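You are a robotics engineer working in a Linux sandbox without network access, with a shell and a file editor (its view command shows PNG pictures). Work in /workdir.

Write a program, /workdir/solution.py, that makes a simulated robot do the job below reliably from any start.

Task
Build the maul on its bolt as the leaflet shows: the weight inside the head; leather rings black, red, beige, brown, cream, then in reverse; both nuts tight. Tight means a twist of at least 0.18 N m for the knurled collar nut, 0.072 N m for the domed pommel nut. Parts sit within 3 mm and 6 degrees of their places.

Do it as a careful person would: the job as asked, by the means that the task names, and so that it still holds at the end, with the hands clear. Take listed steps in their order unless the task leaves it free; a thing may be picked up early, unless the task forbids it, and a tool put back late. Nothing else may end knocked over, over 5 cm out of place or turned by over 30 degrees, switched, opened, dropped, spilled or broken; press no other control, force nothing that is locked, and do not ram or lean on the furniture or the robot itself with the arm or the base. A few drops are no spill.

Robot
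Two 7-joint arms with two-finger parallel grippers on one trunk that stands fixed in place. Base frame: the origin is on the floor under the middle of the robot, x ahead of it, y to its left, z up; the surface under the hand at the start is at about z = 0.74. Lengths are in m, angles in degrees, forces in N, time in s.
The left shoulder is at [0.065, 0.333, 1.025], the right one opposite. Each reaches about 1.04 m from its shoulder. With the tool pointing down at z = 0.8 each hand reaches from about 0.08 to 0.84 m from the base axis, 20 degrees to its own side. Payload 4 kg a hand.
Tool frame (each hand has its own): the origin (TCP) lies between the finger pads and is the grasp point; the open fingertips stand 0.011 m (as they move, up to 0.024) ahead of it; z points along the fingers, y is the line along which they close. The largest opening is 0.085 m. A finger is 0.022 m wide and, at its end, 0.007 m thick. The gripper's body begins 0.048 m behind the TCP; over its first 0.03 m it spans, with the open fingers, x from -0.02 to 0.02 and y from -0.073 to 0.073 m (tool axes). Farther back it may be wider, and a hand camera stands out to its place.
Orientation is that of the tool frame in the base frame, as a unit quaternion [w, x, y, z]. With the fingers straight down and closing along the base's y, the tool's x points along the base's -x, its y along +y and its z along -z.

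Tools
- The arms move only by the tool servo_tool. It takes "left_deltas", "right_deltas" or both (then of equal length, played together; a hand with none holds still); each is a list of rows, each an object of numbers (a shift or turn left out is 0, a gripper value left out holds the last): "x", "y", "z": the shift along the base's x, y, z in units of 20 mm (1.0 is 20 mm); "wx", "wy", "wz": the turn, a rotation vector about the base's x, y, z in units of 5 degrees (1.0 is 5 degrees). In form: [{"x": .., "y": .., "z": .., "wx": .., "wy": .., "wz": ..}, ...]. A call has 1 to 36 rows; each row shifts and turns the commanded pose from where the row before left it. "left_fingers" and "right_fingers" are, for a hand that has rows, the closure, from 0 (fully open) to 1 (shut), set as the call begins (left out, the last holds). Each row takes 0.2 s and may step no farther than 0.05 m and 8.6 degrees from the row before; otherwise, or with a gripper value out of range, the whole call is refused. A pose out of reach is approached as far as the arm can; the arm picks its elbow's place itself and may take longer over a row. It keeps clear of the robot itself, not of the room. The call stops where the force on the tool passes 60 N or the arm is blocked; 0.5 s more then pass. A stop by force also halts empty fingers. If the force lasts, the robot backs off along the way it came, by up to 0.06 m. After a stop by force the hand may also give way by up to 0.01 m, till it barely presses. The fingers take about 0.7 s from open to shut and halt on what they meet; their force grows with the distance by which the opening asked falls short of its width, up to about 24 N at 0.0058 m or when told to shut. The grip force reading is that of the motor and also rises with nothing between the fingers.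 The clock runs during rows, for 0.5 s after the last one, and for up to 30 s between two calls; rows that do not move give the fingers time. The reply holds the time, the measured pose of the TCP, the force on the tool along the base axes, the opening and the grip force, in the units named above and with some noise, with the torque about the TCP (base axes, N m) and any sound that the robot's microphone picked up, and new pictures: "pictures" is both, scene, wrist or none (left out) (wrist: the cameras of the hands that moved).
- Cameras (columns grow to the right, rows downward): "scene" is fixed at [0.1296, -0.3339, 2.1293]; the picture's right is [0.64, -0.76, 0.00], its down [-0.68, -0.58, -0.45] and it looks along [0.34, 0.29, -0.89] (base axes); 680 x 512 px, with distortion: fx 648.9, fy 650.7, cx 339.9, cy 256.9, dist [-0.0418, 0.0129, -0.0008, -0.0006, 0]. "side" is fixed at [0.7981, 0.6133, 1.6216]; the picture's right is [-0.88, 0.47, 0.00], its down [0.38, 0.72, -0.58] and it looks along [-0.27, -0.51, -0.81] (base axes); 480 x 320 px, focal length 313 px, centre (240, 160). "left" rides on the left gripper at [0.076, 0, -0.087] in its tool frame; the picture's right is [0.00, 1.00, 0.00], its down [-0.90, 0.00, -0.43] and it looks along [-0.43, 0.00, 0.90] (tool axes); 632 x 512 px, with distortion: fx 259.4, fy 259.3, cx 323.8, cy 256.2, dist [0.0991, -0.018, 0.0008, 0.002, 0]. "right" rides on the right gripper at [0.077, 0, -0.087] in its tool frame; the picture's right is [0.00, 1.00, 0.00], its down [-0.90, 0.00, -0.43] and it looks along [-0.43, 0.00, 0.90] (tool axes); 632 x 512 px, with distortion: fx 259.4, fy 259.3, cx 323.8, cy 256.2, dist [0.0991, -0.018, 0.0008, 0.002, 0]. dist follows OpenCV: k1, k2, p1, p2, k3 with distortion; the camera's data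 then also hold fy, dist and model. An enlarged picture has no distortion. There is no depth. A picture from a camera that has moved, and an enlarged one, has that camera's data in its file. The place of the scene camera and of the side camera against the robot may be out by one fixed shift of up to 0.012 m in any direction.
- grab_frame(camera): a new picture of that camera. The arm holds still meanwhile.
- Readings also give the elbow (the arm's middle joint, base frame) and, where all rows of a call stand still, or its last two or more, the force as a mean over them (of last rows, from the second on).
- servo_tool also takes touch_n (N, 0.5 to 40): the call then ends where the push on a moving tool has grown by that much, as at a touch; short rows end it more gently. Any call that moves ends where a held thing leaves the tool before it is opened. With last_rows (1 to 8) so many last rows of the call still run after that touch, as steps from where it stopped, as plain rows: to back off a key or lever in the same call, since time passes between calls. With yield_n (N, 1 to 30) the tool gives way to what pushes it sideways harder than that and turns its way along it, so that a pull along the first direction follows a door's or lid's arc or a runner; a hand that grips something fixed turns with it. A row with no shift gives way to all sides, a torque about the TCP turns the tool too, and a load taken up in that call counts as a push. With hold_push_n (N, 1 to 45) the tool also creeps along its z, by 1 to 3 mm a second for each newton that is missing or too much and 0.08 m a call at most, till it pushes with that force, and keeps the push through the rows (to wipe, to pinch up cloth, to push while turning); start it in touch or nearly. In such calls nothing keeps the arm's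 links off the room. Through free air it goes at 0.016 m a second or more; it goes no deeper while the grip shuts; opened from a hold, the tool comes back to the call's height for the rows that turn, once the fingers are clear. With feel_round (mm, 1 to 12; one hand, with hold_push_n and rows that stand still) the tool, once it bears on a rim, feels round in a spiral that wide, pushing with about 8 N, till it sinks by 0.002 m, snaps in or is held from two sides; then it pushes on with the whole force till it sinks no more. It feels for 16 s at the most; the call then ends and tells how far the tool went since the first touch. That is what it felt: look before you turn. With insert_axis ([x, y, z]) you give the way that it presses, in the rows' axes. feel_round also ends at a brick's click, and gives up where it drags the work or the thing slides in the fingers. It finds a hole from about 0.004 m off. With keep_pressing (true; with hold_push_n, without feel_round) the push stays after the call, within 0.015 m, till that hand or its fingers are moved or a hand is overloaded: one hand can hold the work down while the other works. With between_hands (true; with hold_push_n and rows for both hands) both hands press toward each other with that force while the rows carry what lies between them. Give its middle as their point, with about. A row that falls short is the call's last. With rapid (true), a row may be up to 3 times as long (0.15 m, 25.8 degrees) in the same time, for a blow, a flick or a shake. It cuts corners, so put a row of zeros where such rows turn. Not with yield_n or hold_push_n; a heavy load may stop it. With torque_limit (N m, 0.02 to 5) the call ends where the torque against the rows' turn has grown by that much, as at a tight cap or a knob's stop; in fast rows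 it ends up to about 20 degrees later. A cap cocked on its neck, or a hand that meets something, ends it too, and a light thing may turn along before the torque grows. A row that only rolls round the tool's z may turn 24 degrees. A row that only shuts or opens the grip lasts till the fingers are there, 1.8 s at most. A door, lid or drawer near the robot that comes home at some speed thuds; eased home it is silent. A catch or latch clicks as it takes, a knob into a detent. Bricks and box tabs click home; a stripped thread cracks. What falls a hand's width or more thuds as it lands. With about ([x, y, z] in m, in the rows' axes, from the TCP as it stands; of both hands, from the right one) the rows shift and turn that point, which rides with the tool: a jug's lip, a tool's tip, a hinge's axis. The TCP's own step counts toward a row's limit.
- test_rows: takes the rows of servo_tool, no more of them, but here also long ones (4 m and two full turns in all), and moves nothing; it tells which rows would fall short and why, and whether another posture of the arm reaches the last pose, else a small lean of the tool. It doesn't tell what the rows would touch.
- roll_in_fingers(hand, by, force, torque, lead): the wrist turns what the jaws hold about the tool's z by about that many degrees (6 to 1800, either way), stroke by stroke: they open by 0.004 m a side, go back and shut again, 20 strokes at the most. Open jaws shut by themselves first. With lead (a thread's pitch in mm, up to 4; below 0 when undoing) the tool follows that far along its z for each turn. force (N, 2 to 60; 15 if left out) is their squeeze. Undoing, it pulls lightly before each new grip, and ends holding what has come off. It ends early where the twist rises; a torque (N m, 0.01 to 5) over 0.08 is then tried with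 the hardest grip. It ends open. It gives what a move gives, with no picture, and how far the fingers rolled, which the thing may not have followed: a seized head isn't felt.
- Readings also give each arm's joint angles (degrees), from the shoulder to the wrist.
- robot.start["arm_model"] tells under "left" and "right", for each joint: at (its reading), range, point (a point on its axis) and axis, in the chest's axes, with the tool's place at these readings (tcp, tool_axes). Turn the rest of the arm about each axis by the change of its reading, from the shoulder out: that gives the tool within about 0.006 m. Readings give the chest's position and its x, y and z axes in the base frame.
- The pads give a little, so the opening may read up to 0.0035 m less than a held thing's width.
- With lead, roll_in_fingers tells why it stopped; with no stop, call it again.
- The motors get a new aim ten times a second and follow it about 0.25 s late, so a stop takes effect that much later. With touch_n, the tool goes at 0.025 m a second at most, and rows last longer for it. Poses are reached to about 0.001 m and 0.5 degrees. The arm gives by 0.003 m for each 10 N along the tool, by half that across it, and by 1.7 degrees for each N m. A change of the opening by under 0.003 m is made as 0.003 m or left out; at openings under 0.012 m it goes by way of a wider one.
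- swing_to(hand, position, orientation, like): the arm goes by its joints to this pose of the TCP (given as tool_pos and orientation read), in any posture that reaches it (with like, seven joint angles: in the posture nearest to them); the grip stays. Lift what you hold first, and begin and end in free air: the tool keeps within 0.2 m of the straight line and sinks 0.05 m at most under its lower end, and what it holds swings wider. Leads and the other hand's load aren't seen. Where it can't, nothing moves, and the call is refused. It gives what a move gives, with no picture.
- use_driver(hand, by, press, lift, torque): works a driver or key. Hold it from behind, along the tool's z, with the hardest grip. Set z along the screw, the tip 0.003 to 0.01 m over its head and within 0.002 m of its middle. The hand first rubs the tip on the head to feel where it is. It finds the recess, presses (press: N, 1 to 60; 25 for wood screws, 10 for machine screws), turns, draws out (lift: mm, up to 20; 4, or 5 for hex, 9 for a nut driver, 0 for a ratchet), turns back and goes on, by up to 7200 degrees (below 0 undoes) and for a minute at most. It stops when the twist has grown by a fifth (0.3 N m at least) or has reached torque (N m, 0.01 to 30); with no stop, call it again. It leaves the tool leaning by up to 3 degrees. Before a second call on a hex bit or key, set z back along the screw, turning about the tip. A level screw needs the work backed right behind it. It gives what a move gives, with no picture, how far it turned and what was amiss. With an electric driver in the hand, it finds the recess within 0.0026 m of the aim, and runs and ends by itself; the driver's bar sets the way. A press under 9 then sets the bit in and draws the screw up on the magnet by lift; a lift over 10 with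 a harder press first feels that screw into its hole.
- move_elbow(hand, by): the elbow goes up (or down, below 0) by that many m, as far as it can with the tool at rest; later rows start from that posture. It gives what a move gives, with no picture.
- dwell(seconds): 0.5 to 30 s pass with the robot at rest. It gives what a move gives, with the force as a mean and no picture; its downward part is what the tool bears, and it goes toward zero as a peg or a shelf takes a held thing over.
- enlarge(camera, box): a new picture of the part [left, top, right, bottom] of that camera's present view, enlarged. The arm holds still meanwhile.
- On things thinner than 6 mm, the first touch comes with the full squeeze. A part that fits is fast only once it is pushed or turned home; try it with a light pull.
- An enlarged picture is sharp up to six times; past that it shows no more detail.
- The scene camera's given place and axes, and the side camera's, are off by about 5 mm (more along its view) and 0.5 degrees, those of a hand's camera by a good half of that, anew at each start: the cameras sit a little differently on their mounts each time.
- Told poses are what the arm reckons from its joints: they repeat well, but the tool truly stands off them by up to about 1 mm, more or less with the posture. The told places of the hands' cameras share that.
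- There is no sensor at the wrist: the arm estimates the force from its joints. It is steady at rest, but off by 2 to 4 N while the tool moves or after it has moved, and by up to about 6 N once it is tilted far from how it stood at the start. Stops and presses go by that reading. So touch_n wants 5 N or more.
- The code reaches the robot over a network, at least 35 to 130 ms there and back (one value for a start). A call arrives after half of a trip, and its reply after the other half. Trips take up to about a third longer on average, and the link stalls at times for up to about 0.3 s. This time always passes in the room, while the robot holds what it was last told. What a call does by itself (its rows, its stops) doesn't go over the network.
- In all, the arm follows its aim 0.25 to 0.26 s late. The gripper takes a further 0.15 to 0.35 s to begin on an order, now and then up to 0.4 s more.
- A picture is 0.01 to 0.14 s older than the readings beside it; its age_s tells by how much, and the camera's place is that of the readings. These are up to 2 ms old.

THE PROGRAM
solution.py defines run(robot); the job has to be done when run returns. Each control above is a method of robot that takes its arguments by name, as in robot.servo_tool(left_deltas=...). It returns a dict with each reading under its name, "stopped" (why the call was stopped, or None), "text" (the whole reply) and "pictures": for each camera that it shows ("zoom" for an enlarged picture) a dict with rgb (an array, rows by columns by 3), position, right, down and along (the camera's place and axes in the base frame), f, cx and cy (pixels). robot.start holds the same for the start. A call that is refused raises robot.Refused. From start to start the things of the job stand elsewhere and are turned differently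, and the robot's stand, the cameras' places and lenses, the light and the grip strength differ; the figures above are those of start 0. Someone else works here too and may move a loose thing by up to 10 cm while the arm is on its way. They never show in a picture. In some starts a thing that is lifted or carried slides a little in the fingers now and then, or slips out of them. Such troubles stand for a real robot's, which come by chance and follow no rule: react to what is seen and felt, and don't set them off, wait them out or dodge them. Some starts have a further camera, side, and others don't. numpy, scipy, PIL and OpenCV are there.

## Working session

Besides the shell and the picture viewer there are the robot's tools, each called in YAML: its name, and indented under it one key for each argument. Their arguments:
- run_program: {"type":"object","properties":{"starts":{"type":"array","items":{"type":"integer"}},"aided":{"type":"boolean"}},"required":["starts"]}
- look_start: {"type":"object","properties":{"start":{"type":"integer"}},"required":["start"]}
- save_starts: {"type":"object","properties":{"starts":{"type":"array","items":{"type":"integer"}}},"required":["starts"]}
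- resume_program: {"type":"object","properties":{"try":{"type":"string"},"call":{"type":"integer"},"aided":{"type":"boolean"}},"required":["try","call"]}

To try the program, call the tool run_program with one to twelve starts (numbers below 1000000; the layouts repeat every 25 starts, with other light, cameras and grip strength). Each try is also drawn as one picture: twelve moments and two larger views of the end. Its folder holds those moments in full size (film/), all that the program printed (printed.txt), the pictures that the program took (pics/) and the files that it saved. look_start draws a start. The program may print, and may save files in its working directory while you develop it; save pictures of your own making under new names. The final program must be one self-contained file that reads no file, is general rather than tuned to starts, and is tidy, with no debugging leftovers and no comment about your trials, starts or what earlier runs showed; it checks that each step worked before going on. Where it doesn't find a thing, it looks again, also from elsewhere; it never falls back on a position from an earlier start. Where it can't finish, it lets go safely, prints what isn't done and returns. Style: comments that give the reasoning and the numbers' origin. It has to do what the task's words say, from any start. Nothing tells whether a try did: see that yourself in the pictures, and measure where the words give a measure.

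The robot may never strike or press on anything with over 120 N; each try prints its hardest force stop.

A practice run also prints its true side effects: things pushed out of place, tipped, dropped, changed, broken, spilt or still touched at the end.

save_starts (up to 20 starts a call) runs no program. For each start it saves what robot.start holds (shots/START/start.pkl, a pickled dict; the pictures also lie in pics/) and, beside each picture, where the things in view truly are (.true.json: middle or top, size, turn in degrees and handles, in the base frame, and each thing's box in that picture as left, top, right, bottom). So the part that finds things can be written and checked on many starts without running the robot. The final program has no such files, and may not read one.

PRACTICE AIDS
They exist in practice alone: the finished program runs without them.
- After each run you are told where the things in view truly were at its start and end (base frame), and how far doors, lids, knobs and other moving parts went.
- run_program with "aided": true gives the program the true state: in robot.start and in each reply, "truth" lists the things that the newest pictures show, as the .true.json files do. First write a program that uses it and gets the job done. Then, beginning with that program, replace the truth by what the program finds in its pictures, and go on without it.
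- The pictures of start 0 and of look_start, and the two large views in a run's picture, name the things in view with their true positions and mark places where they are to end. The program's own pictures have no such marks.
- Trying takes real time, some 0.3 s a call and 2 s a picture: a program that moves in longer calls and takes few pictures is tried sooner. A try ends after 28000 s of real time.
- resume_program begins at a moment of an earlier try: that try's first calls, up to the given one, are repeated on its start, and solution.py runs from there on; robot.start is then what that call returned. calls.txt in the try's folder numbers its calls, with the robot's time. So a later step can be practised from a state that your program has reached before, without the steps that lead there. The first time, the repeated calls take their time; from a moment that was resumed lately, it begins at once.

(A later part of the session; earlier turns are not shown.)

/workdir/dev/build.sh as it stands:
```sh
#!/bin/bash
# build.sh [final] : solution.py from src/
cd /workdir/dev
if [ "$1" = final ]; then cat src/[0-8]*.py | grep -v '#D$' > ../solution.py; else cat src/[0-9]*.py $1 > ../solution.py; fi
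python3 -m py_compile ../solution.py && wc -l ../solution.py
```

```bash
cd /workdir && cat dev/src/50_arm* dev/src/60_grasp*
```

```text
# --------------------------------------------------------------------------- the arms

class Chain:
    """The kinematics of one arm, to choose postures and to foresee where a move ends."""

    def __init__(self, start, hand):
        model = start["arm_model"][hand]
        chest = Pose(np.array(start["chest position"]), np.array(start["chest axes"]).T)
        self.reference = np.array(model["at"])
        self.low, self.high = np.array(model["range"]).T
        self.points = chest.to_base(np.array(model["point"]))
        self.axes = unit(np.array(model["axis"]) @ chest.axes.T)
        self.tool = Pose(chest.to_base(np.array(model["tcp"])), chest.axes @ np.array(model["tool_axes"]).T)
        self.shoulder = self.points[1]
        self.side = 1 if hand == "left" else -1

    def forward(self, joints):
        """The tool's pose, and each joint's place and axis."""
        turn, shift, points, axes = np.eye(3), np.zeros(3), [], []
        for point, axis, angle in zip(self.points, self.axes, np.radians(joints - self.reference)):
            points.append(turn @ point + shift)
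            axes.append(turn @ axis)
            own = rotation(axis * angle)
            shift, turn = shift + turn @ (point - own @ point), turn @ own
        return Pose(turn @ self.tool.position + shift, turn @ self.tool.axes), np.array(points), np.array(axes)

    def step(self, joints, goal, wish=np.zeros(7)):
        """The least joint motion toward a pose, plus as much of a wish as leaves the tool alone."""
        pose, points, axes = self.forward(joints)
        # A radian counts as 0.3 m, the length of the hand.
        miss = np.append(goal.position - pose.position, 0.3 * cv2.Rodrigues(goal.axes @ pose.axes.T)[0])
        jacobian = np.vstack([np.cross(axes, pose.position - points).T, 0.3 * axes.T])
        inverse = jacobian.T @ np.linalg.inv(jacobian @ jacobian.T + 1e-4 * np.eye(6))
        change = np.degrees(inverse @ miss) + wish - inverse @ jacobian @ wish
        return joints + change * min(1, 20 / (abs(change).max() + 1e-9)), np.linalg.norm(miss)

    def allows(self, joints):
        return np.all((joints > self.low + 4) & (joints < self.high - 4)) and joints[3] > 14

    def posture(self, pose):
        """Joint angles for a pose with the elbow up and the limbs least twisted, or None."""
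        wrist = pose.position - 0.31 * pose.axes[:, 2] - self.shoulder
        for roll in (0, 90, -90):
            joints = np.array([-self.side * azimuth_of(wrist), 25, 0, 85, 0, 50, roll])
            for count in range(50):
                wish = -joints * [0, 0, 0.4, 0, 0.06, 0, 0] if count < 25 else np.zeros(7)
                joints, miss = self.step(joints, pose, wish)
                joints = np.clip(joints, self.low + 5, self.high - 5)
                if count >= 25 and miss < 0.2 * MM and self.allows(joints):
                    return joints
        return None

    def follow(self, joints, poses):
        """The postures that servo_tool passes along some poses, or None if it would fall short."""
        passed = []
        for goal in poses:
            begin = self.forward(joints)[0]
            count = int(np.linalg.norm(goal.position - begin.position) / 0.02 + begin.angle_to(goal) / 4) + 1
            for share in np.arange(1, count + 1) / count:
                for _ in range(3):
                    joints, miss = self.step(joints, begin.toward(goal, share))
                if miss > MM or not self.allows(joints):
                    return None
                passed.append(joints)
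        return passed


class Arm:
    """One arm with its gripper and camera."""

    def __init__(self, robot, hand):
        self.robot, self.hand = robot, hand
        self.chain = Chain(robot.start, hand)
        self.read(robot.start)
        self.aim = self.pose            # rows count from the commanded pose, so it is tracked
        self.load = None                # the Hold, while a part is in the fingers
        self.wall = -np.inf             # y of the wall on the right, once it has been seen
        self.offset = np.zeros(3)
        self.lens = robot.grab_frame(camera=hand)["pictures"][hand]
        camera = View(self.lens)
        self.mount = Pose(self.pose.to_tool(camera.eye), self.pose.axes.T @ camera.axes.T)

    def read(self, reply):
        w, x, y, z = reply[self.hand + "_orientation"]
        self.pose = Pose(np.array(reply[self.hand + "_tool_pos"]), Rotation.from_quat([x, y, z, w]).as_matrix())
        self.width = reply[self.hand + "_gripper_width"]
        self.twist = reply[self.hand + "_moment"][2]
        self.joints = np.array(reply[self.hand + "_joint angles"])
        self.reply = reply  #D

    def finish(self, reply):
        """Takes in the reply to a move. Returns whether the move ran to its end."""
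        self.read(reply)
        if reply["stopped"]:
            self.aim = self.pose
            note(self.hand, "STOP", reply["stopped"][:110], self.pose.position, reply[self.hand + "_wrist_force"])  #D
        if self.load and abs(self.width - self.load.kind.diameter) > 4 * MM:
            name, self.load = self.load.kind.name, None
            raise Setback(f"the {name} slipped out of the fingers")
        return not reply["stopped"]

    def go(self, *poses, speed=0.15, turn_rate=35, **options):
        """Moves in straight lines through some poses; a row lasts 0.2 s."""
        rows, last = [], self.aim
        for pose in poses:
            shift, turn = pose.position - last.position, np.degrees(rotation_vector(pose.axes @ last.axes.T))
            count = int(max(np.linalg.norm(shift) / speed, np.linalg.norm(turn) / turn_rate) / 0.2 - 1e-6) + 1
            step = np.append(shift / 0.02, turn / 5) / count
            rows += [dict(zip(("x", "y", "z", "wx", "wy", "wz"), step.tolist()))] * count
            last = pose
        self.aim = last
        return all(self.finish(self.robot.servo_tool(**{self.hand + "_deltas": rows[i:i + 36]}, **options))
                   for i in range(0, len(rows), 36))

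    def settle(self, pose):
        """Goes to a pose and takes out what the servo leaves over, up to 1 mm."""
        self.go(pose, speed=0.06)
        miss = pose.position - self.pose.position
        if np.linalg.norm(miss) > 0.25 * MM:
            self.go(self.aim.moved(miss))

    def jaws(self, width, rows=1):
        """Opens or shuts the fingers. The squeeze takes about three rows to build up."""
        closure = float(np.clip(1 - width / FULL_OPEN, 0, 1))
        self.finish(self.robot.servo_tool(**{self.hand + "_deltas": [{"x": 0}] * rows,
                                             self.hand + "_fingers": closure}))

    def let_go(self, width):
        self.load = None
        self.jaws(width)

    def has_room(self, joints):
        """Whether elbow and wrist, 0.05 m thick, keep off the wall and off the robot's trunk."""
        x, y, _ = self.chain.forward(joints)[1][3:].T
        return np.all(y > self.wall + 0.09) and np.all((x > 0.2) | (self.chain.side * y > 0.26))

    def reaches(self, pose, *onward):
        """Whether the arm can swing to above a pose, come down to it and go on from there."""
        joints = self.chain.posture(pose.at_height(max(CRUISE, pose.position[2])))
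        passed = None if joints is None else self.chain.follow(joints, [pose, *onward])
        return passed is not None and all(self.has_room(joints) for joints in [joints] + passed[::2])

    def rise(self):
        if self.aim.position[2] < CRUISE - MM:
            self.go(self.aim.at_height(CRUISE), speed=0.15 if self.load else 0.22)

    def travel(self, pose):
        """Goes straight up, across at cruising height in a fresh posture, and straight down."""
        self.rise()
        above = pose.at_height(max(CRUISE, pose.position[2]))
        joints = self.chain.posture(above)
        if joints is None:
            raise Setback(f"the {self.hand} arm does not reach there")
        x, y, z, w = Rotation.from_matrix(above.axes).as_quat().tolist()
        try:
            reply = self.robot.swing_to(hand=self.hand, position=above.position.tolist(),
                                        orientation=[w, x, y, z], like=joints.tolist())
        except self.robot.Refused as refusal:
            raise Setback(f"the {self.hand} arm cannot swing there: {refusal}") from None
        self.aim = above
        arrived = self.finish(reply)
        if abs(self.joints - joints).max() > 12: note("posture", self.joints, joints)  #D
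        if arrived and pose.position[2] < CRUISE:
            arrived = self.go(pose)
        if not arrived or np.linalg.norm(self.pose.position - pose.position) > 4 * MM:
            self.aim = self.pose
            raise Setback(f"the {self.hand} arm was held up on its way")

    def bearing(self, point):
        """The azimuth from the shoulder to a point: the way the hand likes to lean there."""
        return azimuth_of(point - self.chain.shoulder)

    def view_of(self, picture):
        # A picture tells the pose of its moment, and more finely than the readings do.
        told = View(picture)
        axes = told.axes.T @ self.mount.axes.T
        self.pose = Pose(told.eye - axes @ self.mount.position, axes)
        told.eye = told.eye + self.offset @ told.axes
        return told

    def look(self):
        reply = self.robot.grab_frame(camera=self.hand)
        keep_truth(reply)  #D
        return self.view_of(reply["pictures"][self.hand])

    def zoom(self, points, margin):
        """An enlarged picture of some points and of a margin (m) round them."""
        points = np.atleast_2d(points)
        local = (self.pose.to_tool(points) - self.mount.position) @ self.mount.axes
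        pixels = self.lens["f"] * local[:, :2] / local[:, 2:] + (self.lens["cx"], self.lens["cy"])
        rim = self.lens["f"] * margin / local[:, 2:]
        low, high = (pixels - rim).min(axis=0), (pixels + rim).max(axis=0)
        # The box has the picture's shape. Past six times, enlarging shows nothing new.
        size = np.array(self.lens["rgb"].shape[1::-1])
        half = size * np.clip(((high - low) / size).max(), 1 / 6, 1) / 2
        middle = np.clip((low + high) / 2, half, size - half)
        box = np.round(np.append(middle - half, middle + half)).astype(int).tolist()
        reply = self.robot.enlarge(camera=self.hand, box=box)
        keep_truth(reply)  #D
        return self.view_of(reply["pictures"]["zoom"])


# --------------------------------------------------------------------------- grasps

SPARE = 10 * MM         # the jaws open this much wider than a part
LOW_THINGS = MAT + 22 * MM      # no part but the head and the weight stands higher, even propped


def block(x, y, z, spacing):
    """A grid of points that fills a box given in mm, and its mirror image in y."""
    sides = [np.linspace(low, high, int((high - low) / spacing) + 2) for low, high in (x, y, z)]
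    points = np.array(list(itertools.product(*sides))) * MM
    return np.vstack([points, points * [1, -1, 1]])


@functools.cache
def hand_shape(width):
    """The hand as points in the tool frame: the pads, and all the rest. The sizes are the
    task's where it gives them, else measured in pictures that one hand took of the other."""
    y, tip = width / 2 / MM, fingertip(width) / MM
    pads = block((-11, 11), (y, y + 7), (tip - 38, tip), 3.5)
    rest = np.vstack([
        block((-7.5, 7.5), (y + 7, y + 14), (tip - 45, tip - 14), 6),       # backs of the fingers
        block((-14, 14), (y, y + 31), (tip - 62, tip - 45), 9),             # links
        block((-20, 20), (0, min(y + 45, 73)), (-90, -48), 11),             # palm and knuckles
        block((-38, 38), (0, 38), (-140, -100), 13),                        # motor
        block((-55, -35), (0, 14), (-123, -85), 11),                        # box on its back
        block((65, 87), (0, 13), (-118, -87), 9), block((87, 99), (0, 13), (-112, -104), 9),    # camera
        block((-45, 78), (0, 50), (-171, -139), 16),                        # housing on the wrist
        block((-47, 47), (0, 47), (-330, -171), 24)])                       # wrist
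    return pads, rest


@dataclass
class Hold:
    """How a part sits in the fingers: its middle, and the tool's lean against its axis."""
    kind: Kind
    middle: np.ndarray      # tool frame
    lean: float

    @classmethod
    def planned(cls, kind, lean, depth):
        """The hold with the pads' lowest corner `depth` under the part's middle.

        The hand leans so that the bolt, once through the part, passes in front of palm and
        camera. A leaning pad points down with a corner, and that corner goes beside the part's
        widest place; a steeper pad is nearly flat below and takes the part nearer its middle.
        """
        hold, way = cls(kind, np.zeros(3), lean), np.sign(lean)
        inward = (1 + 9 * max(0.0, 1 - abs(lean) / 30)) * MM
        corner = np.array([-0.011 * way, 0, fingertip(kind.diameter)])
        hold.middle = corner + way * inward * hold.frame[:, 0] + depth * hold.frame[:, 2]
        return hold

    @property
    def frame(self):
        """The part's axes in the tool frame: ahead, left, up."""
        return leaning(0, self.lean).T

    def pose(self, centre, azimuth, axis=UP):
        """The tool's pose when the part is at `centre` and stands along `axis`."""
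        tipping = rotation(unit(np.cross(UP, axis)) * np.radians(angle_between(UP, axis)))
        axes = tipping @ leaning(azimuth, self.lean)
        return Pose(centre - axes @ self.middle, axes)

    def overhang(self):
        """How far the pads reach below the part."""
        pads = hand_shape(self.kind.diameter)[0]
        return -((pads - self.middle) @ self.frame[:, 2]).min() - self.kind.height / 2

    def clears_bolt(self, seat):
        """Whether the part can be carried down to its seat with the bolt, 5 mm in radius,
        staying 5 mm from the hand, and at a lean with which the arms reach the bolt."""
        local = (hand_shape(self.kind.diameter)[1] - self.middle) @ self.frame
        beside = local[local[:, 2] < BOLT_TIP - seat + 8 * MM]
        return 27 < self.lean < 58 and self.overhang() < 6 * MM and np.all(np.hypot(*beside.T[:2]) > 10 * MM)


def holds_for(kind, seat):
    """The holds worth trying, each with a cost. Those that don't clear the bolt cost more,
    since the part must then be set down and taken again."""
    deepest = 7 * MM if kind.height < 8 * MM else min(kind.height / 2 - 1.5 * MM, 7.5 * MM if kind.dome else 4.5 * MM)
    options = []
    for lean in (35, 50, 20, 5, -20, -35, -45):
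        for lift in np.arange(0, deepest + 1.1 * MM, 1.0 * MM):
            hold = Hold.planned(kind, lean, deepest - lift)
            cost = (0 if hold.clears_bolt(seat) else 3) + 0.5 * (lean == 50) + 0.3 * lift / MM
            options.append((cost, hold))
    return options


class Terrain:
    """The height of everything on the table, for a hand that comes straight down."""

    def __init__(self, bench, things, posts):
        heights = np.where(things, LOW_THINGS, bench.floor).astype(np.float32)
        # Wall, leaflet and other furniture. On the robot's side the table merely ends.
        heights[bench.fixed & (bench.points[..., 0] > 0.33)] = CRUISE - 0.06
        for place, radius, top in posts:
            under = bench.within(place, radius)
            heights[under] = np.maximum(heights[under], top)
        self.cells = bench.cells
        self.near, self.wide = (cv2.dilate(heights, disc(margin)) for margin in (2.5 * MM, 8 * MM))

    def crowding(self, pose, width):
        """0 with 8 mm of room all round the hand, 1 with less round the pads, None if it won't fit."""
        crowded = False
        for opening in (width + SPARE, width):
            pads, rest = (pose.to_base(points) for points in hand_shape(opening))
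            cells = self.cells(pads)
            if np.any(pads[:, 2] < self.near[cells] + 0.8 * MM) or np.any(rest[:, 2] < self.wide[self.cells(rest)] + 3 * MM):
                return None
            crowded |= np.any(pads[:, 2] < self.wide[cells])
        return float(crowded)


def choose_pose(arm, holds, fit, terrain, extra_cost=lambda pose: 0):
    """The cheapest pose, with its hold, that has the part at `fit`, is free and in reach."""
    kind = holds[0][1].kind
    axes = [fit.axis, -fit.axis] if fit.tilt > 50 and not kind.dome else [fit.axis]
    bearing = arm.bearing(fit.centre)
    options = []
    for (cost, hold), axis, turn in itertools.product(holds, axes, range(0, 360, 15)):
        # Counting from the tilt's direction brings in the poses whose jaws close level.
        pose = hold.pose(fit.centre, turn + (azimuth_of(axis) if fit.tilt > 1 else bearing), axis)
        jaw_line = pose.axes[:, 1]
        if pose.axes[2, 2] < -0.5 and abs(jaw_line[2]) < 0.55:      # up to 60 degrees of lean, 33 of roll
            sideways = wrapped(azimuth_of(jaw_line) - 90 - bearing)
            options.append((cost + (sideways / 90) ** 2 + 3 * abs(jaw_line[2]) + extra_cost(pose), pose, hold))
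    queue = [(cost, number, False, pose, hold) for number, (cost, pose, hold) in enumerate(options)]
    heapq.heapify(queue)
    trials = 0
    while queue and trials < 60:
        cost, number, checked, pose, hold = heapq.heappop(queue)
        if checked:
            trials += 1
            if arm.reaches(pose):
                return pose, hold
        elif (crowding := terrain.crowding(pose, kind.diameter)) is not None:
            heapq.heappush(queue, (cost + 0.8 * crowding, number, True, pose, hold))
    return None


def measure_hold(view, tool, hold, tilt_play):
    """Refits a held part in a picture. Returns the hold as seen, and the fit's score."""
    kind = hold.kind
    model = part_edges(view, kind, ANY_EDGE)
    # Seen from above, a dome shows no tilt; and a part slides down the pads rather than up.
    leans = [hold.lean] if kind.dome else hold.lean + np.array([0, -1.5, 1.5]) * tilt_play
    guesses = [Fit(tool.to_base(hold.middle - sag * hold.frame[:, 2]), tool.axes @ Hold(kind, hold.middle, lean).frame[:, 2])
               for lean in leans for sag in (0, 3 * MM)]
    fits = [fit_edges(view, model, guess, [2 * MM, 2 * MM, 1 * MM], 0.1 if kind.dome else tilt_play, 1.5 * MM)
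            for guess in guesses]
    # The hold as it was is given up only for a clearly better one.
    fit = max(fits, key=lambda fit: fit.score + 0.02 * (fit is fits[0]))
    x, y, z = fit.axis @ tool.axes
    askew = abs(y) > np.sin(np.radians(6))      # pads that lie flat on a part leave it no tilt this way
    return Hold(kind, tool.to_tool(fit.centre), np.degrees(np.arctan2(x, -z))), 0 if askew else fit.score
```

```bash
cd /workdir && cat dev/src/70_job* dev/src/90_debug*
```

```text
# --------------------------------------------------------------------------- the job

def seat_heights():
    """The height of each part's middle in the finished maul, in the leaflet's order."""
    top, seats = BOLT_HEAD, []
    for kind in ORDER:
        seats.append(top + kind.height / 2)
        top += 0 if kind is WEIGHT else kind.height     # the head goes round the weight
    return seats


class Job:
    def __init__(self, robot):
        self.robot = robot
        self.left, self.right = self.arms = [Arm(robot, "left"), Arm(robot, "right")]
        self.bench = Bench()
        self.tips = {}          # the bolt's tip as each hand reckons it; they differ by up to 2 mm
        self.tall = {}          # where head and weight stand while they are loose
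        self.wide = None        # the newest wide picture
        self.step = 0           # how many parts are on
        self.hint = None        # where the part in hand was last, should it get lost
        self.failed = []        # grasps that did not work on the present part

    # ---- looking about

    def park(self, arm):
        """Takes an arm to its own side of the table, out of the other's way."""
        y = 0.0 if self.bench.bolt is None else self.bench.bolt[1]
        pose = Pose(np.array([0.40, y + arm.chain.side * 0.34, CRUISE]), leaning(0, 12))
        if np.linalg.norm(arm.aim.position - pose.position) > 0.01 or arm.aim.angle_to(pose) > 2:
            arm.travel(pose)

    def take(self, arm):
        self.park(self.right if arm is self.left else self.left)
        return arm

    def arm_for(self, point):
        return self.left if point[1] > self.bench.bolt[1] else self.right

    def look_at(self, arm, point, short=0.09):
        """Brings the camera over a place, a little short of it, and renews the map there."""
        bearing = arm.bearing(point)
        distance = max(apart(point, arm.chain.shoulder) - short, 0.33)      # nearer, the elbow won't fold
        for back, lean in itertools.product((0, 0.06, 0.12, 0.2), (25, 35, 12) if distance > 0.37 else (12,)):
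            pose = Pose(at_height(arm.chain.shoulder + (distance - back) * heading(bearing), CRUISE), leaning(bearing, lean))
            if arm.reaches(pose):
                arm.travel(pose)
                break
        if arm.width < FULL_OPEN - 2 * MM:
            arm.let_go(FULL_OPEN)
        self.wide = arm.look()
        self.bench.update(self.wide)

    def calibrate(self, arm):
        """Measures the camera's offset, at a place where the fingertips have bare table behind them."""
        tips = np.array([[0, side * 0.046, fingertip(FULL_OPEN)] for side in (1, -1)])
        results = []
        for shift in ([0, 0, 0], [0.05, 0.04, 0], [-0.04, -0.05, 0], [0.1, 0, 0]):
            arm.travel(Pose(np.array([0.56, arm.chain.side * 0.28, CRUISE]) + shift, leaning(0, 28)))
            arm.jaws(FULL_OPEN)
            offset, score = camera_offset(arm.zoom(arm.pose.to_base(tips), 0.016), arm.pose)
            note("calib", arm.hand, offset * 1000, score)  #D
            agree = [other for other in results if np.linalg.norm(other - offset) < 0.7 * MM]
            if score > 0.3 and agree:
                arm.offset = (offset + agree[0]) / 2
                return
            results += [offset] * int(score > 0.3)
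        if not results:
            raise Unfinished(f"the {arm.hand} camera does not show its fingertips")
        arm.offset = np.median(results, axis=0)

    def survey(self):
        """Calibrates the cameras, maps the table and finds the bolt."""
        for arm in self.arms:
            self.park(arm)
        for arm in self.arms:
            self.calibrate(arm)
            self.bench.update(arm.look())
            self.park(arm)
            self.bench.update(arm.look())
        for place in (None, (0.65, 0.0), (0.5, 0.0), (0.8, 0.0)):
            if place:
                self.look_at(self.take(self.left), at_height(place, MAT))
            if (jig := self.bench.find_jig()) is not None:
                break
        else:
            raise Unfinished("the jig with the bolt is nowhere to be seen")
        # The wall stands where the table ends on the right, abreast of the jig.
        row = self.bench.cells(jig)[0] - int(0.1 / CELL)
        beyond = self.bench.fixed[row] & (self.bench.points[row, :, 1] < jig[1] - 0.3)
        self.right.wall = self.bench.points[row, beyond, 1].max(initial=-1.0)
        note("jig", jig, "wall", self.right.wall)  #D
        self.bench.place_jig(jig)
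        for arm in (self.right, self.left):
            self.locate_bolt(self.take(arm), jig)
        self.bench.place_jig(self.tips[self.left])

    def locate_bolt(self, arm, near):
        """Triangulates the bolt's tip from places just over it, all with the same tool axes."""
        self.look_at(arm, near, short=0.035)
        self.bench.place_jig(near)
        bearing = arm.bearing(near)
        ahead, aside = heading(bearing), heading(bearing + 90)
        guess, rays = at_height(near, BOLT_TIP), []
        for back, shift in ((0.04, 0.035), (0.04, -0.035), (0.02, 0), (0.06, 0), (0.02, 0.02), (0.02, -0.02)):
            pose = Pose(guess + 0.04 * UP - back * ahead + shift * aside, leaning(bearing, 35))
            arm.go(pose) if rays else arm.travel(pose)
            view = arm.zoom(guess, 0.03)
            fit = fit_bolt_tip(view, guess, 0.02)
            note("tip", fit.centre * 1000, fit.score)  #D
            if fit.score > 0.35:
                rays.append((view.eye, fit.centre))
            for three in itertools.combinations(rays, 3):
                tip = meeting_point(three)
                if all(apart(along_ray(eye, seen, tip[2]), tip) < 0.6 * MM for eye, seen in three) \
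                        and abs(tip[2] - BOLT_TIP) < 5 * MM:
                    self.tips[arm] = tip
                    note("bolt", arm.hand, tip * 1000)  #D
                    return
        raise Unfinished("the bolt's tip is not to be seen in the jig")

    # ---- finding a part

    def identify(self, arm, kind, spot):
        """The pose of the part at a spot, if it is of this kind."""
        view = arm.zoom(spot, max(kind.radius, kind.height / 2) + 0.025)
        fit = fit_loose_part(view, kind, spot)
        note("identify", kind.name, fit.centre * 1000, fit.tilt, fit.score, true(kind, fit.centre))  #D
        if fit.score < 0.45:
            return None
        colour = self.bench.colour_at(spot, kind)
        # The rings all have one hole and nearly one size, so a part must also beat its rivals.
        for rival in dict.fromkeys(ORDER[self.step:-1]):
            if rival is not kind and rival.colour_misfit(colour) < 6 and abs(rival.diameter - kind.diameter) < 6 * MM:
                lead = fit.score - fit_loose_part(view, rival, spot, fit.axis).score
                if lead < 0.04 * (kind.colour_misfit(colour) - rival.colour_misfit(colour)):
                    note("  rather", rival.name, lead, colour)  #D
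                    return None
        return fit

    def places_to_look(self, kind, tried):
        """Where the part was last, then what the map suggests, then all over the table."""
        def suggestions(count):
            for _ in range(count):
                spots = [s for s in self.bench.sightings(kind) if all(apart(s, t) > 0.015 for t in tried)]
                if spots:
                    tried.append(spots[0])
                    yield spots[0], spots[0]

        if self.hint is not None:
            yield self.hint, None
        yield from suggestions(3)
        sweep = [(x, side * y) for x, y in ((0.17, 0.17), (-0.05, 0.3), (-0.25, 0.12), (0.17, 0.42), (-0.25, 0.42), (0.0, 0.1))
                 for side in (1, -1)]
        for x, y in sweep:
            yield self.bench.bolt + [x, y, 0], None
            yield from suggestions(1)

    def find(self, kind, passed_over=()):
        """Finds a loose part of this kind in fresh pictures. Returns the arm over it and its pose."""
        refused, tried = list(passed_over), list(passed_over)
        for place, expected in self.places_to_look(kind, tried):
            arm = self.take(self.arm_for(place))
            self.look_at(arm, place)
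            spots = [s for s in self.bench.sightings(kind)[:6] if apart(s, self.wide.eye) < 0.17
                     and self.bench.fresh[self.bench.cells(s)] and all(apart(s, r) > 0.015 for r in refused)]
            for spot in spots[:2]:
                if (fit := self.identify(arm, kind, spot)) is not None:
                    if kind in (HEAD, WEIGHT):
                        self.tall[kind] = fit
                    return arm, fit
                refused.append(spot)
                tried.append(spot)
        raise Unfinished(f"no {kind.name} is to be found")

    def terrain(self, kind=None, fit=None, with_bolt=True):
        """The obstacles, leaving out the part that is to be taken."""
        things = self.bench.thing & ~self.bench.within(self.bench.bolt, 0.045)
        if fit is not None:
            things &= ~self.bench.hidden_by(self.wide, kind.body(fit.centre, fit.axis))
        posts = []
        for other, place in self.tall.items():
            if other is not kind:
                body = other.body(place.centre, place.axis)
                posts.append((place.centre, max(apart(p, place.centre) for p in body), body[:, 2].max()))
        if with_bolt:
            posts += [(self.bench.bolt, 0.036, BOLT_HEAD), (self.bench.bolt, 0.010, BOLT_TIP + 5 * MM)]
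            posts += [(self.bench.bolt, done.radius + 2 * MM, z + done.height / 2)
                      for done, z in zip(ORDER[:self.step], seat_heights())]
        return Terrain(self.bench, things, posts)

    # ---- taking a part and setting it down

    def plan_grasp(self, arm, kind, fit, stay=False):
        def extra_cost(pose):
            again = sum(apart(pose.position, old.position) < 0.03 and pose.angle_to(old) < 20 for old in self.failed)
            return 1.5 * again + (0.5 if stay and pose.angle_to(arm.aim) > 10 else 0)

        return choose_pose(arm, holds_for(kind, seat_heights()[self.step]), fit, self.terrain(kind, fit), extra_cost)

    def find_and_plan(self, kind):
        """A part of this kind that one of the hands can get at, and the grasp for it."""
        passed_over = []
        while True:
            try:
                arm, fit = self.find(kind, passed_over)
            except Unfinished:
                if passed_over:
                    raise Unfinished(f"the {kind.name} lies where no hand gets at it") from None
                raise
            for hand in (arm, self.right if arm is self.left else self.left):
                if plan := self.plan_grasp(hand, kind, fit):
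                    return self.take(hand), fit, plan
            passed_over.append(along_ray(self.wide.eye, fit.centre, MAT))

    def pick(self, kind):
        """Takes a part up and looks at how it sits. Returns the arm, and whether the hold is sure."""
        arm, fit, (pose, hold) = self.find_and_plan(kind)
        self.hint = fit.centre
        arm.jaws(kind.diameter + SPARE)
        for _ in range(3):
            arm.travel(pose.moved(0.055 * UP))
            # This last look is the exact one, and shows whether the part is still there.
            view = arm.zoom(kind.body(fit.centre, fit.axis), 0.012)
            closer = fit_loose_part(view, kind, fit.centre, fit.axis)
            note("closer", closer.centre * 1000, closer.tilt, closer.score, true(kind, closer.centre))  #D
            if closer.score < 0.38 or apart(closer.centre, fit.centre) > 7 * MM:
                raise Setback(f"the {kind.name} is no longer where it was")
            fit = closer
            if not (plan := self.plan_grasp(arm, kind, fit, stay=True)):
                raise Setback(f"there is no room round the {kind.name}")
            pose, hold = plan
            if pose.angle_to(arm.aim) < 12:
                break
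        else:
            raise Setback(f"the {kind.name} looks different from every side")
        note("grasp", arm.hand, "az", azimuth_of(pose.axes[:, 1]) - 90, "lean", hold.lean, "roll", pose.axes[2, 1], "overhang", hold.overhang() * 1000)  #D
        self.failed.append(pose)
        arm.settle(pose.moved(0.045 * UP))
        if not arm.go(arm.aim.moved(-0.045 * UP), speed=0.025, touch_n=9) and arm.pose.position[2] > pose.position[2] + 1.5 * MM:
            raise Setback(f"the fingers met something beside the {kind.name}")
        arm.jaws(0, rows=3)
        if abs(arm.width - kind.diameter) > 2.5 * MM:
            raise Setback(f"the fingers shut to {arm.width / MM:.1f} mm on the {kind.name}")
        arm.load = hold
        self.tall.pop(kind, None)
        arm.go(arm.aim.moved(0.05 * UP), speed=0.06)
        self.failed.pop()
        view = arm.zoom(arm.pose.to_base(kind.body(hold.middle, hold.frame[:, 2])), 0.008)
        seen, score = measure_hold(view, arm.pose, hold, 4)
        note("in hand", (seen.middle - hold.middle) @ hold.frame * 1000, seen.lean, score, "w", arm.width, true(kind, arm.pose.to_base(seen.middle)))  #D
        if score > 0.3:
            arm.load = seen
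        return arm, score > 0.3 and not (kind.dome and fit.tilt > 0)

    def set_down(self, arm):
        """Stands the part in hand upright on a free, level spot."""
        hold, bench = arm.load, self.bench
        room = ndimage.distance_transform_edt(~(bench.thing | bench.fixed | bench.jig)) * CELL
        level = cv2.dilate(bench.floor, disc(0.04)) == cv2.erode(bench.floor, disc(0.04))
        handy = bench.bolt + [-0.1, arm.chain.side * 0.15, 0]
        merit = np.where(level, np.minimum(room, 0.075), 0) - 0.1 * np.linalg.norm(bench.points - at_height(handy, MAT), axis=2)
        terrain = self.terrain()
        for cell in peaks(merit, 20, 0.0)[:8]:
            lift = hold.kind.height / 2 + max(hold.overhang() + MM, 0.5 * MM)
            centre = at_height(bench.points[cell], bench.floor[cell] + lift)
            if plan := choose_pose(arm, [(0, hold)], Fit(centre + MM * UP, UP), terrain):
                break
        else:
            raise Setback(f"there is no room to set the {hold.kind.name} down")
        note("set down at", centre, "lean", hold.lean)  #D
        arm.travel(plan[0].moved(0.03 * UP))
        self.hint = centre
        arm.go(plan[0].moved(-MM * UP), speed=0.02, touch_n=7)
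        arm.let_go(hold.kind.diameter + SPARE)
        arm.go(arm.aim.moved(0.05 * UP), speed=0.08)

    # ---- at the bolt

    def bolt_azimuth(self, arm, hold, seat):
        """From which side the hand comes: from its shoulder, unless something stands there."""
        tip, terrain = self.tips[arm], self.terrain(hold.kind, with_bolt=False)
        for turn in (0, 15, -15, 30, -30, 45, -45):
            azimuth = arm.bearing(tip) + turn
            pose = hold.pose(at_height(tip, seat + 5 * MM), azimuth)
            if terrain.crowding(pose, hold.kind.diameter) is not None and arm.reaches(pose):
                return azimuth
        raise Setback("the hand has no room at the bolt")

    def line_up(self, arm, azimuth, first):
        """Brings the held part's hole over the bolt's tip, 3 mm above it.

        Part and tip are measured in one picture, so the errors of camera and arm cancel.
        For that picture the part is held just beyond the tip.
        """
        hold, kind, tip = arm.load, arm.load.kind, self.tips[arm]
        over = (kind.height / 2 + 12 * MM) * UP
        beyond = hold.pose(tip + over + (kind.radius + 9 * MM) * heading(azimuth), azimuth)
        if first:
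            arm.travel(beyond)
        else:
            arm.go(arm.aim.at_height(beyond.position[2]), beyond, speed=0.06)
        self.hint = at_height(tip, MAT)
        view = arm.zoom(np.vstack([arm.pose.to_base(kind.body(hold.middle, hold.frame[:, 2])), tip]), 0.011)
        seen, score = measure_hold(view, arm.pose, hold, 3)
        end = fit_bolt_tip(view, tip, 4 * MM)
        note("line up", (seen.middle - hold.middle) @ hold.frame * 1000, seen.lean, score, "tip", (end.centre - tip) * 1000, end.score)  #D
        if score < 0.25 or not seen.clears_bolt(seat_heights()[self.step]):
            self.set_down(arm)
            raise Setback(f"the {kind.name} has shifted in the fingers")
        if end.score < 0.3:
            self.set_down(arm)
            self.find_bolt_again(arm)
            raise Setback("the bolt's tip was not where it had been")
        arm.load = seen
        arm.go(seen.pose(end.centre + over, azimuth), speed=0.06)
        arm.settle(seen.pose(end.centre + (kind.height / 2 + 3 * MM) * UP, azimuth))

    def find_bolt_again(self, arm):
        self.look_at(arm, self.bench.bolt, short=0.035)
        jig = self.bench.find_jig()
        for hand in (self.right, self.left):
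            self.locate_bolt(self.take(hand), self.bench.bolt if jig is None else jig)

    def lower(self, arm, z, speed, force=9):
        """Lowers the held part's middle to a height. Returns how far short of it a touch stopped it."""
        arm.go(arm.aim.moved((z - arm.pose.to_base(arm.load.middle)[2]) * UP), speed=speed, touch_n=force)
        return arm.pose.to_base(arm.load.middle)[2] - z

    def thread(self, arm, seat):
        """Slides the held part down the bolt as far as it goes without turning."""
        kind = arm.load.kind
        azimuth = self.bolt_azimuth(arm, arm.load, seat)
        bias = self.tips[arm][2] - BOLT_TIP
        for attempt in range(4):
            self.line_up(arm, azimuth, attempt == 0)
            half = kind.height / 2
            if kind is POMMEL:
                goal = BOLT_TIP + half - 2 * MM
            elif kind is COLLAR:
                goal = SHOULDER + half - 1 * MM
            else:
                goal = seat + max(arm.load.overhang() + MM, 0.7 * MM)
            # Slowly where the hole meets an edge: the tip, the shoulder and, for the head, the weight.
            edges = [BOLT_TIP, SHOULDER] + [BOLT_HEAD + PLATE.height + WEIGHT.height] * (kind is HEAD)
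            legs = [(z + half + dz, speed) for z in edges for dz, speed in ((3 * MM, 0.025), (-5 * MM, 0.008))][1:]
            for z, speed in [leg for leg in legs if leg[0] > goal + 2 * MM] + [(goal, 0.008 if kind in THREADS else 0.025)]:
                short = self.lower(arm, z + bias, speed, 6 if kind in THREADS and z == goal else 9)
                note("  lowered", z * 1000, "short", short * 1000, "F", arm.reply[arm.hand + "_wrist_force"], true(kind, arm.pose.to_base(arm.load.middle)))  #D
                if short > 1.5 * MM:
                    break
            if z + short < goal + (3.5 if kind in THREADS else 2) * MM:
                return azimuth
        self.withdraw(arm)
        raise Setback(f"the {kind.name} does not go down the bolt")

    def withdraw(self, arm):
        arm.go(arm.aim.moved((BOLT_TIP + 0.04 - arm.pose.to_base(arm.load.middle)[2]) * UP), speed=0.05)
        self.set_down(arm)

    def height_on_bolt(self, arm, kind, seat):
        """How high the part is on the bolt, or None if it isn't on it. The hand is beside the bolt."""
        tip = self.tips[arm]
        bias = tip[2] - BOLT_TIP
        heights = seat + bias + np.arange(-2, 30, 2) * MM
        view = arm.zoom(np.array([at_height(tip, z) for z in heights[[0, -1]]]), kind.radius + 0.012)
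        model = part_edges(view, kind, ANY_EDGE)
        fit = best_fit(view, model, [Fit(at_height(tip, z), UP) for z in heights], [0.7 * MM, 0.7 * MM, 1.5 * MM], 1, 0.8 * MM)
        note("on bolt", (fit.centre - at_height(tip, seat + bias)) * 1000, fit.score, true(kind, fit.centre))  #D
        return fit.centre[2] - bias if fit.score > 0.25 else None

    def back_off(self, arm, azimuth):
        arm.go(arm.aim.moved(0.012 * UP - 0.012 * heading(azimuth)), arm.aim.moved(0.04 * UP - 0.075 * heading(azimuth)), speed=0.08)

    def mount(self):
        """Puts the next part on."""
        kind, seat = ORDER[self.step], seat_heights()[self.step]
        self.hint, self.failed = self.tall[kind].centre if kind in self.tall else None, []
        for _ in range(10):
            try:
                arm, sure = self.pick(kind)
                if not (sure and arm.load.clears_bolt(seat)):
                    self.set_down(arm)
                    continue
                azimuth = self.thread(arm, seat)
                if kind in THREADS:
                    self.screw(arm, azimuth, seat)
                arm.let_go(kind.diameter + SPARE)
                self.back_off(arm, azimuth)
                self.height_on_bolt(arm, kind, seat)
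                return
            except Setback as setback:
                print(f"Trying again: {setback}.")
                for arm in self.arms:
                    if arm.load:
                        self.set_down(arm)
                    if arm.aim.position[2] < CRUISE - MM:
                        arm.jaws(max(arm.width, kind.diameter + SPARE))
                        arm.rise()
        raise Unfinished(f"the {kind.name} would not go on")

    def screw(self, arm, azimuth, seat):
        kind, pitch = arm.load.kind, THREADS[arm.load.kind][0]
        tip = self.tips[arm]
        axis_point = arm.pose.to_base(arm.load.middle)
        z = axis_point[2]
        hold = Hold.planned(kind, 35, kind.height / 2 - 2 * MM)
        seat = seat + tip[2] - BOLT_TIP
        sweep = 45
        for stroke in range(40):
            turn = sweep * (1 if stroke == 0 else 2)
            drop = min(pitch * turn / 360, max(z - seat, 0))
            start, count = arm.aim, int(turn / 8) + 1
            arm.go(*[start.turned(axis_point, -turn * i / count).moved(-drop * i / count * UP) for i in range(1, count + 1)], turn_rate=42)
            z -= drop
            arm.jaws(0, rows=2)
            held = arm.twist
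            arm.load = None
            arm.jaws(kind.diameter + SPARE, rows=2)
            note("stroke", stroke, "z", z * 1000, "held", held, "free", arm.twist, "diff", held - arm.twist, true(kind, at_height(tip, z)), arm.joints)  #D
            if abs(held - arm.twist) > 0.2:
                break
            start = hold.pose(at_height(axis_point, z), azimuth - sweep)
            arm.go(*[start.turned(axis_point, 2 * sweep * i / 12) for i in range(13)], turn_rate=42)
            arm.jaws(0, rows=2)

    def build(self):
        self.survey()
        for kind in (HEAD, WEIGHT):
            self.find(kind)
        while self.step < len(ORDER):
            note("=====", self.step, ORDER[self.step].name, self.left.reply["t"], self.right.reply["t"])  #D
            self.mount()
            self.step += 1


def run(robot):
    job = Job(robot)
    try:
        job.build()
        print("The maul is built and both nuts are tight.")
    except (Unfinished, Setback, robot.Refused) as trouble:
        print(f"Stopped: {trouble}. Not on the bolt: {', '.join(kind.name for kind in ORDER[job.step:])}.")
    for arm in job.arms:
        job.park(arm)


TRUTH = []
def keep_truth(reply):
    if reply.get("truth"): TRUTH[:] = reply["truth"]
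def true(kind, centre):
    key = dict(plate="plate", weight="weight", head="nylon", nut=kind.name.split()[0], washer="washer", ring=kind.name.split()[0])[kind.name.split()[-1]]
    things = [t for t in TRUTH if key in t["name"].split()]
    if not things: return ""
    t = min(things, key=lambda t: np.linalg.norm(np.array(t["centre"]) - centre))
    e = (centre - t["centre"]) * 1000
    return "{err %.1f %.1f %.1f tilt %s yaw %s}" % (*e, t.get("tilt", 0), t.get("yaw"))
def note(*items):
    def f(x):
        if isinstance(x, (float, np.floating)): return "%.3g" % x if abs(x) < 10 else "%.1f" % x
        if isinstance(x, (np.ndarray, list)): return "[" + " ".join("%.3f" % v if np.abs(x).max() < 1.2 and np.abs(x).max() > 0.7 and len(x) == 3 and x[2] > 0.7 else "%.1f" % v for v in x) + "]"
        return str(x)
    print(*map(f, items))
```

```bash
cd /workdir && dev/build.sh && ls runs | tail -5 && cat start0/pics/000_scene.true.json 2>/dev/null | head -40; ls shots | head -30
```

```text
1409 ../solution.py
016_start14
016_start22
016_start23
016_start3
016_start33
0
1
10
11
12
13
14
15
16
17
18
19
2
20
21
22
23
24
3
4
5
6
7
8
9
```

run_program:
  starts: [7,6]
  aided: true

```text
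start 7: the program ran to its end; ended at 382 s after 196 calls; force stops 0; side effects: maul core is still touched; picture: runs/017_start7/film.png
truly, at the start (base frame, m): brass head plate middle [0.625, 0.325, 0.759], turned -90.0 degrees; nylon head middle [0.747, 0.345, 0.774], turned 14.0 degrees; brass head plate middle [0.715, 0.245, 0.759], turned -90.0 degrees; steel weight middle [0.733, 0.13, 0.774], turned -136.0 degrees; black leather ring middle [0.433, -0.365, 0.745], turned 124.0 degrees; red leather ring middle [0.339, 0.236, 0.745], turned -162.0 degrees; beige leather ring middle [0.682, -0.22, 0.753], turned 115.0 degrees; brown leather ring middle [0.583, 0.131, 0.753], turned 85.0 degrees; cream leather ring middle [0.574, -0.338, 0.753], turned -131.0 degrees; cream leather ring middle [0.465, 0.118, 0.745], turned -177.0 degrees; brown leather ring middle [0.528, -0.402, 0.753], turned 138.0 degrees; beige leather ring middle [0.652, -0.153, 0.751], turned 16.0 degrees; red leather ring middle [0.481, -0.188, 0.75], turned 143.0 degrees; black leather ring middle [0.518, 0.143, 0.753], turned -37.0 degrees; butt washer middle [0.625, -0.365, 0.758], turned -90.0 degrees; knurled collar nut middle [0.608, 0.216, 0.754], turned -126.0 degrees
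truly, at the end (base frame, m): brass head plate middle [0.625, 0.325, 0.759], turned -90.0 degrees; nylon head middle [0.747, 0.345, 0.774], turned 14.0 degrees; brass head plate middle [0.624, -0.021, 0.767], turned -173.0 degrees; steel weight middle [0.397, 0.32, 1.027], turned -164.0 degrees; black leather ring middle [0.433, -0.365, 0.745], turned 124.0 degrees; red leather ring middle [0.339, 0.236, 0.745], turned -162.0 degrees; beige leather ring middle [0.682, -0.22, 0.753], turned 115.0 degrees; brown leather ring middle [0.583, 0.131, 0.753], turned 85.0 degrees; cream leather ring middle [0.574, -0.338, 0.753], turned -131.0 degrees; cream leather ring middle [0.465, 0.118, 0.745], turned -177.0 degrees; brown leather ring middle [0.528, -0.402, 0.753], turned 138.0 degrees; beige leather ring middle [0.652, -0.153, 0.751], turned 16.0 degrees; red leather ring middle [0.481, -0.188, 0.75], turned 143.0 degrees; black leather ring middle [0.518, 0.143, 0.753], turned -37.0 degrees; butt washer middle [0.625, -0.365, 0.758], turned -90.0 degrees; knurled collar nut middle [0.608, 0.216, 0.754], turned -126.0 degrees
2.6 tilt 1 yaw 147.0}
  lowered 861.0 short 0.872 F [1.7 -2.7 -0.8] {err -17.3 16.2 -129.1 tilt 1 yaw 147.0}
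  lowered 796.7 short 3.22 F [0.3 -0.9 5.1] {err -17.0 16.5 -191.1 tilt 1 yaw 147.0}
set down at [0.494 0.028 0.766] lean 47.4
Trying again: the steel weight does not go down the bolt.
identify steel weight [492.9 28.4 766.0] 0 0.713 {err -1.1 -0.6 -0.0 tilt 0 yaw -96.0}
closer [493.2 28.3 765.8] 0 0.833 {err -0.8 -0.7 -0.2 tilt 0 yaw -96.0}
grasp left az -110.4 lean 50 roll 0 overhang -21.5
in hand [0.1 -0.0 0.1] 49.8 0.849 w 0.0299 {err 0.3 -0.1 0.3 tilt 0 yaw -96.0}
line up [-0.0 0.0 -0.0] 49.8 0.839 tip [-1.1 -0.4 0.0] 0.869
  lowered 976.5 short 0.258 F [0.2 -2.8 -1.2] {err -17.8 17.1 -17.2 tilt 0 yaw 147.0}
  lowered 869.0 short 0.0376 F [0.4 -2.7 -0.2] {err -17.7 17.3 -124.9 tilt 0 yaw 147.0}
  lowered 861.0 short -0.0425 F [0.7 -1.6 -0.4] {err -17.4 17.2 -133.0 tilt 0 yaw 147.0}
  lowered 796.7 short 3.19 F [1.5 -1.7 4.4] {err -16.9 16.7 -194.1 tilt 0 yaw 147.0}
line up [0.0 0.0 -0.0] 49.1 0.837 tip [-0.6 -0.6 0.0] 0.833
  lowered 976.5 short 0.595 F [-0.1 -2.8 -0.8] {err -17.0 15.9 -16.9 tilt 1 yaw 146.0}
  lowered 869.0 short 0.295 F [0.1 -3.3 -1.0] {err -17.7 16.1 -124.7 tilt 1 yaw 146.0}
  lowered 861.0 short -0.109 F [0.4 -2.0 -1.1] {err -16.8 15.8 -133.1 tilt 1 yaw 146.0}
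  lowered 796.7 short 3.35 F [0.4 -2.5 3.2] {err -16.8 16.4 -193.9 tilt 1 yaw 146.0}
line up [-0.1 -0.0 0.0] 49.3 0.838 tip [-0.7 -0.3 0.0] 0.847
  lowered 976.5 short -0.848 F [0.3 -1.9 -1.5] {err -17.4 17.2 -18.3 tilt 1 yaw 145.0}
  lowered 869.0 short 1.55 F [1.1 -3.8 -1.1] {err -17.8 16.9 -123.4 tilt 1 yaw 145.0}
line up [-0.0 -0.0 -0.0] 49.3 0.829 tip [-0.7 -0.7 0.0] 0.836
  lowered 976.5 short -0.162 F [0.4 -2.6 0.1] {err -17.7 16.3 -18.6 tilt 0 yaw 145.0}
  lowered 869.0 short -0.0848 F [0.8 -2.3 -0.9] {err -17.0 16.3 -126.1 tilt 0 yaw 145.0}
  lowered 861.0 short 0.226 F [0.6 -1.5 0.1] {err -17.2 16.4 -133.8 tilt 0 yaw 145.0}
  lowered 796.7 short 3.07 F [-0.6 -0.3 5.3] {err -16.6 16.4 -195.2 tilt 0 yaw 145.0}
set down at [0.448 0.210 0.766] lean 49.3
Trying again: the left arm cannot swing there: it found no way there; nothing moved.
set down at [0.448 0.210 0.766] lean 49.3
Stopped: the left arm cannot swing there: it found no way there; nothing moved. Not on the bolt: steel weight, nylon head, brass plate, collar nut, black ring, red ring, beige ring, brown ring, cream ring, cream ring, brown ring, beige ring, red ring, black ring, butt washer, pommel nut.

start 6: the program ran to its end; ended at 271 s after 144 calls; force stops 0; side effects: maul plate is still touched; picture: runs/017_start6/film.png
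truly, at the start (base frame, m): brass head plate middle [0.625, 0.325, 0.759], turned -90.0 degrees; nylon head middle [0.715, 0.325, 0.774], turned -90.0 degrees; brass head plate middle [0.715, 0.245, 0.759], turned -90.0 degrees; steel weight middle [0.57, 0.155, 0.774], turned 65.0 degrees; black leather ring middle [0.412, -0.362, 0.745], turned 12.0 degrees; red leather ring middle [0.371, 0.161, 0.745], turned 148.0 degrees; beige leather ring middle [0.622, -0.181, 0.753], turned 38.0 degrees; brown leather ring middle [0.668, 0.122, 0.753], turned 146.0 degrees; cream leather ring middle [0.684, -0.321, 0.753], turned 71.0 degrees; cream leather ring middle [0.536, 0.281, 0.753], turned -135.0 degrees; brown leather ring middle [0.519, -0.309, 0.753], turned -102.0 degrees; beige leather ring middle [0.717, -0.384, 0.753], turned -121.0 degrees; red leather ring middle [0.541, -0.374, 0.753], turned -20.0 degrees; black leather ring middle [0.353, 0.272, 0.745], turned 118.0 degrees; butt washer middle [0.629, -0.362, 0.758], turned -89.0 degrees; knurled collar nut middle [0.583, 0.225, 0.754], turned -84.0 degrees
truly, at the end (base frame, m): brass head plate middle [0.394, 0.321, 1.027], turned 145.0 degrees; nylon head middle [0.715, 0.325, 0.774], turned -90.0 degrees; brass head plate middle [0.715, 0.245, 0.759], turned -90.0 degrees; steel weight middle [0.57, 0.155, 0.774], turned 65.0 degrees; black leather ring middle [0.412, -0.362, 0.745], turned 12.0 degrees; red leather ring middle [0.371, 0.161, 0.745], turned 148.0 degrees; beige leather ring middle [0.622, -0.181, 0.753], turned 38.0 degrees; brown leather ring middle [0.668, 0.122, 0.753], turned 146.0 degrees; cream leather ring middle [0.684, -0.321, 0.753], turned 71.0 degrees; cream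 leather ring middle [0.536, 0.281, 0.753], turned -135.0 degrees; brown leather ring middle [0.519, -0.309, 0.753], turned -102.0 degrees; beige leather ring middle [0.717, -0.384, 0.753], turned -121.0 degrees; red leather ring middle [0.541, -0.374, 0.753], turned -20.0 degrees; black leather ring middle [0.353, 0.272, 0.745], turned 118.0 degrees; butt washer middle [0.629, -0.362, 0.758], turned -89.0 degrees; knurled collar nut middle [0.583, 0.225, 0.754], turned -84.0 degrees
tip [625.1 -17.9 955.5] 0.963
bolt right [625.4 -17.9 954.4]
tip [625.5 -19.0 955.5] 0.972
tip [625.2 -19.5 955.5] 0.969
tip [625.3 -19.1 955.5] 0.973
bolt left [625.5 -19.3 954.5]
identify nylon head [715.3 325.2 774.1] 0 0.638 {err 0.3 0.2 0.1 tilt 0 yaw -90.0}
identify steel weight [569.7 155.4 774.0] 0 0.769 {err -0.3 0.4 0.0 tilt 0 yaw 65.0}
===== 0 brass plate 58.3 42.6
identify brass plate [625.3 325.1 759.0] 0 0.639 {err 0.3 0.1 -0.0 tilt 0 yaw -90.0}
closer [624.7 325.9 758.9] 0 0.901 {err -0.3 0.9 -0.1 tilt 0 yaw -90.0}
closer [625.6 325.1 759.1] 0 0.752 {err 0.6 0.1 0.1 tilt 0 yaw -90.0}
closer [624.6 325.6 759.0] 0 0.912 {err -0.4 0.6 0.0 tilt 0 yaw -90.0}
Trying again: the brass plate looks different from every side.
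identify brass plate [625.3 325.2 759.0] 0 0.658 {err 0.3 0.2 -0.0 tilt 0 yaw -90.0}
closer [625.9 325.2 759.5] 0 0.728 {err 0.9 0.2 0.5 tilt 0 yaw -90.0}
closer [624.6 325.7 758.8] 0 0.899 {err -0.4 0.7 -0.2 tilt 0 yaw -90.0}
closer [625.6 325.1 759.1] 0 0.74 {err 0.6 0.1 0.1 tilt 0 yaw -90.0}
Trying again: the brass plate looks different from every side.
identify brass plate [625.0 325.1 759.0] 0 0.676 {err 0.0 0.1 -0.0 tilt 0 yaw -90.0}
closer [624.5 325.7 758.9] 0 0.902 {err -0.5 0.7 -0.1 tilt 0 yaw -90.0}
closer [625.5 324.8 759.1] 0 0.739 {err 0.5 -0.2 0.1 tilt 0 yaw -90.0}
closer [624.5 325.5 758.9] 0 0.908 {err -0.5 0.5 -0.1 tilt 0 yaw -90.0}
Trying again: the brass plate looks different from every side.
identify brass plate [625.3 325.1 759.0] 0 0.654 {err 0.3 0.1 -0.0 tilt 0 yaw -90.0}
closer [625.5 325.0 759.0] 0 0.726 {err 0.5 0.0 0.0 tilt 0 yaw -90.0}
grasp left az -15.9 lean 5 roll 0 overhang 4
in hand [-1.1 -0.0 0.3] 5.35 0.733 w 0.048 {err 0.4 -0.6 0.3 tilt 0 yaw -90.0}
set down at [0.492 0.080 0.748] lean 5.35
identify brass plate [490.9 80.3 743.1] 0 0.637 {err -0.1 0.3 0.1 tilt 0 yaw -135.0}
closer [490.2 80.6 742.8] 0 0.897 {err -0.8 0.6 -0.2 tilt 0 yaw -135.0}
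grasp left az -105.4 lean 50 roll 0 overhang -2
in hand [-1.0 -0.1 -0.5] 49.8 0.846 w 0.0475 {err -1.2 1.4 -0.1 tilt 0 yaw -134.0}
Trying again: the left arm cannot swing there: it found no way there; nothing moved.
set down at [0.448 0.214 0.743] lean 49.8
Stopped: the left arm cannot swing there: it found no way there; nothing moved. Not on the bolt: brass plate, steel weight, nylon head, brass plate, collar nut, black ring, red ring, beige ring, brown ring, cream ring, cream ring, brown ring, beige ring, red ring, black ring, butt washer, pommel nut.
```

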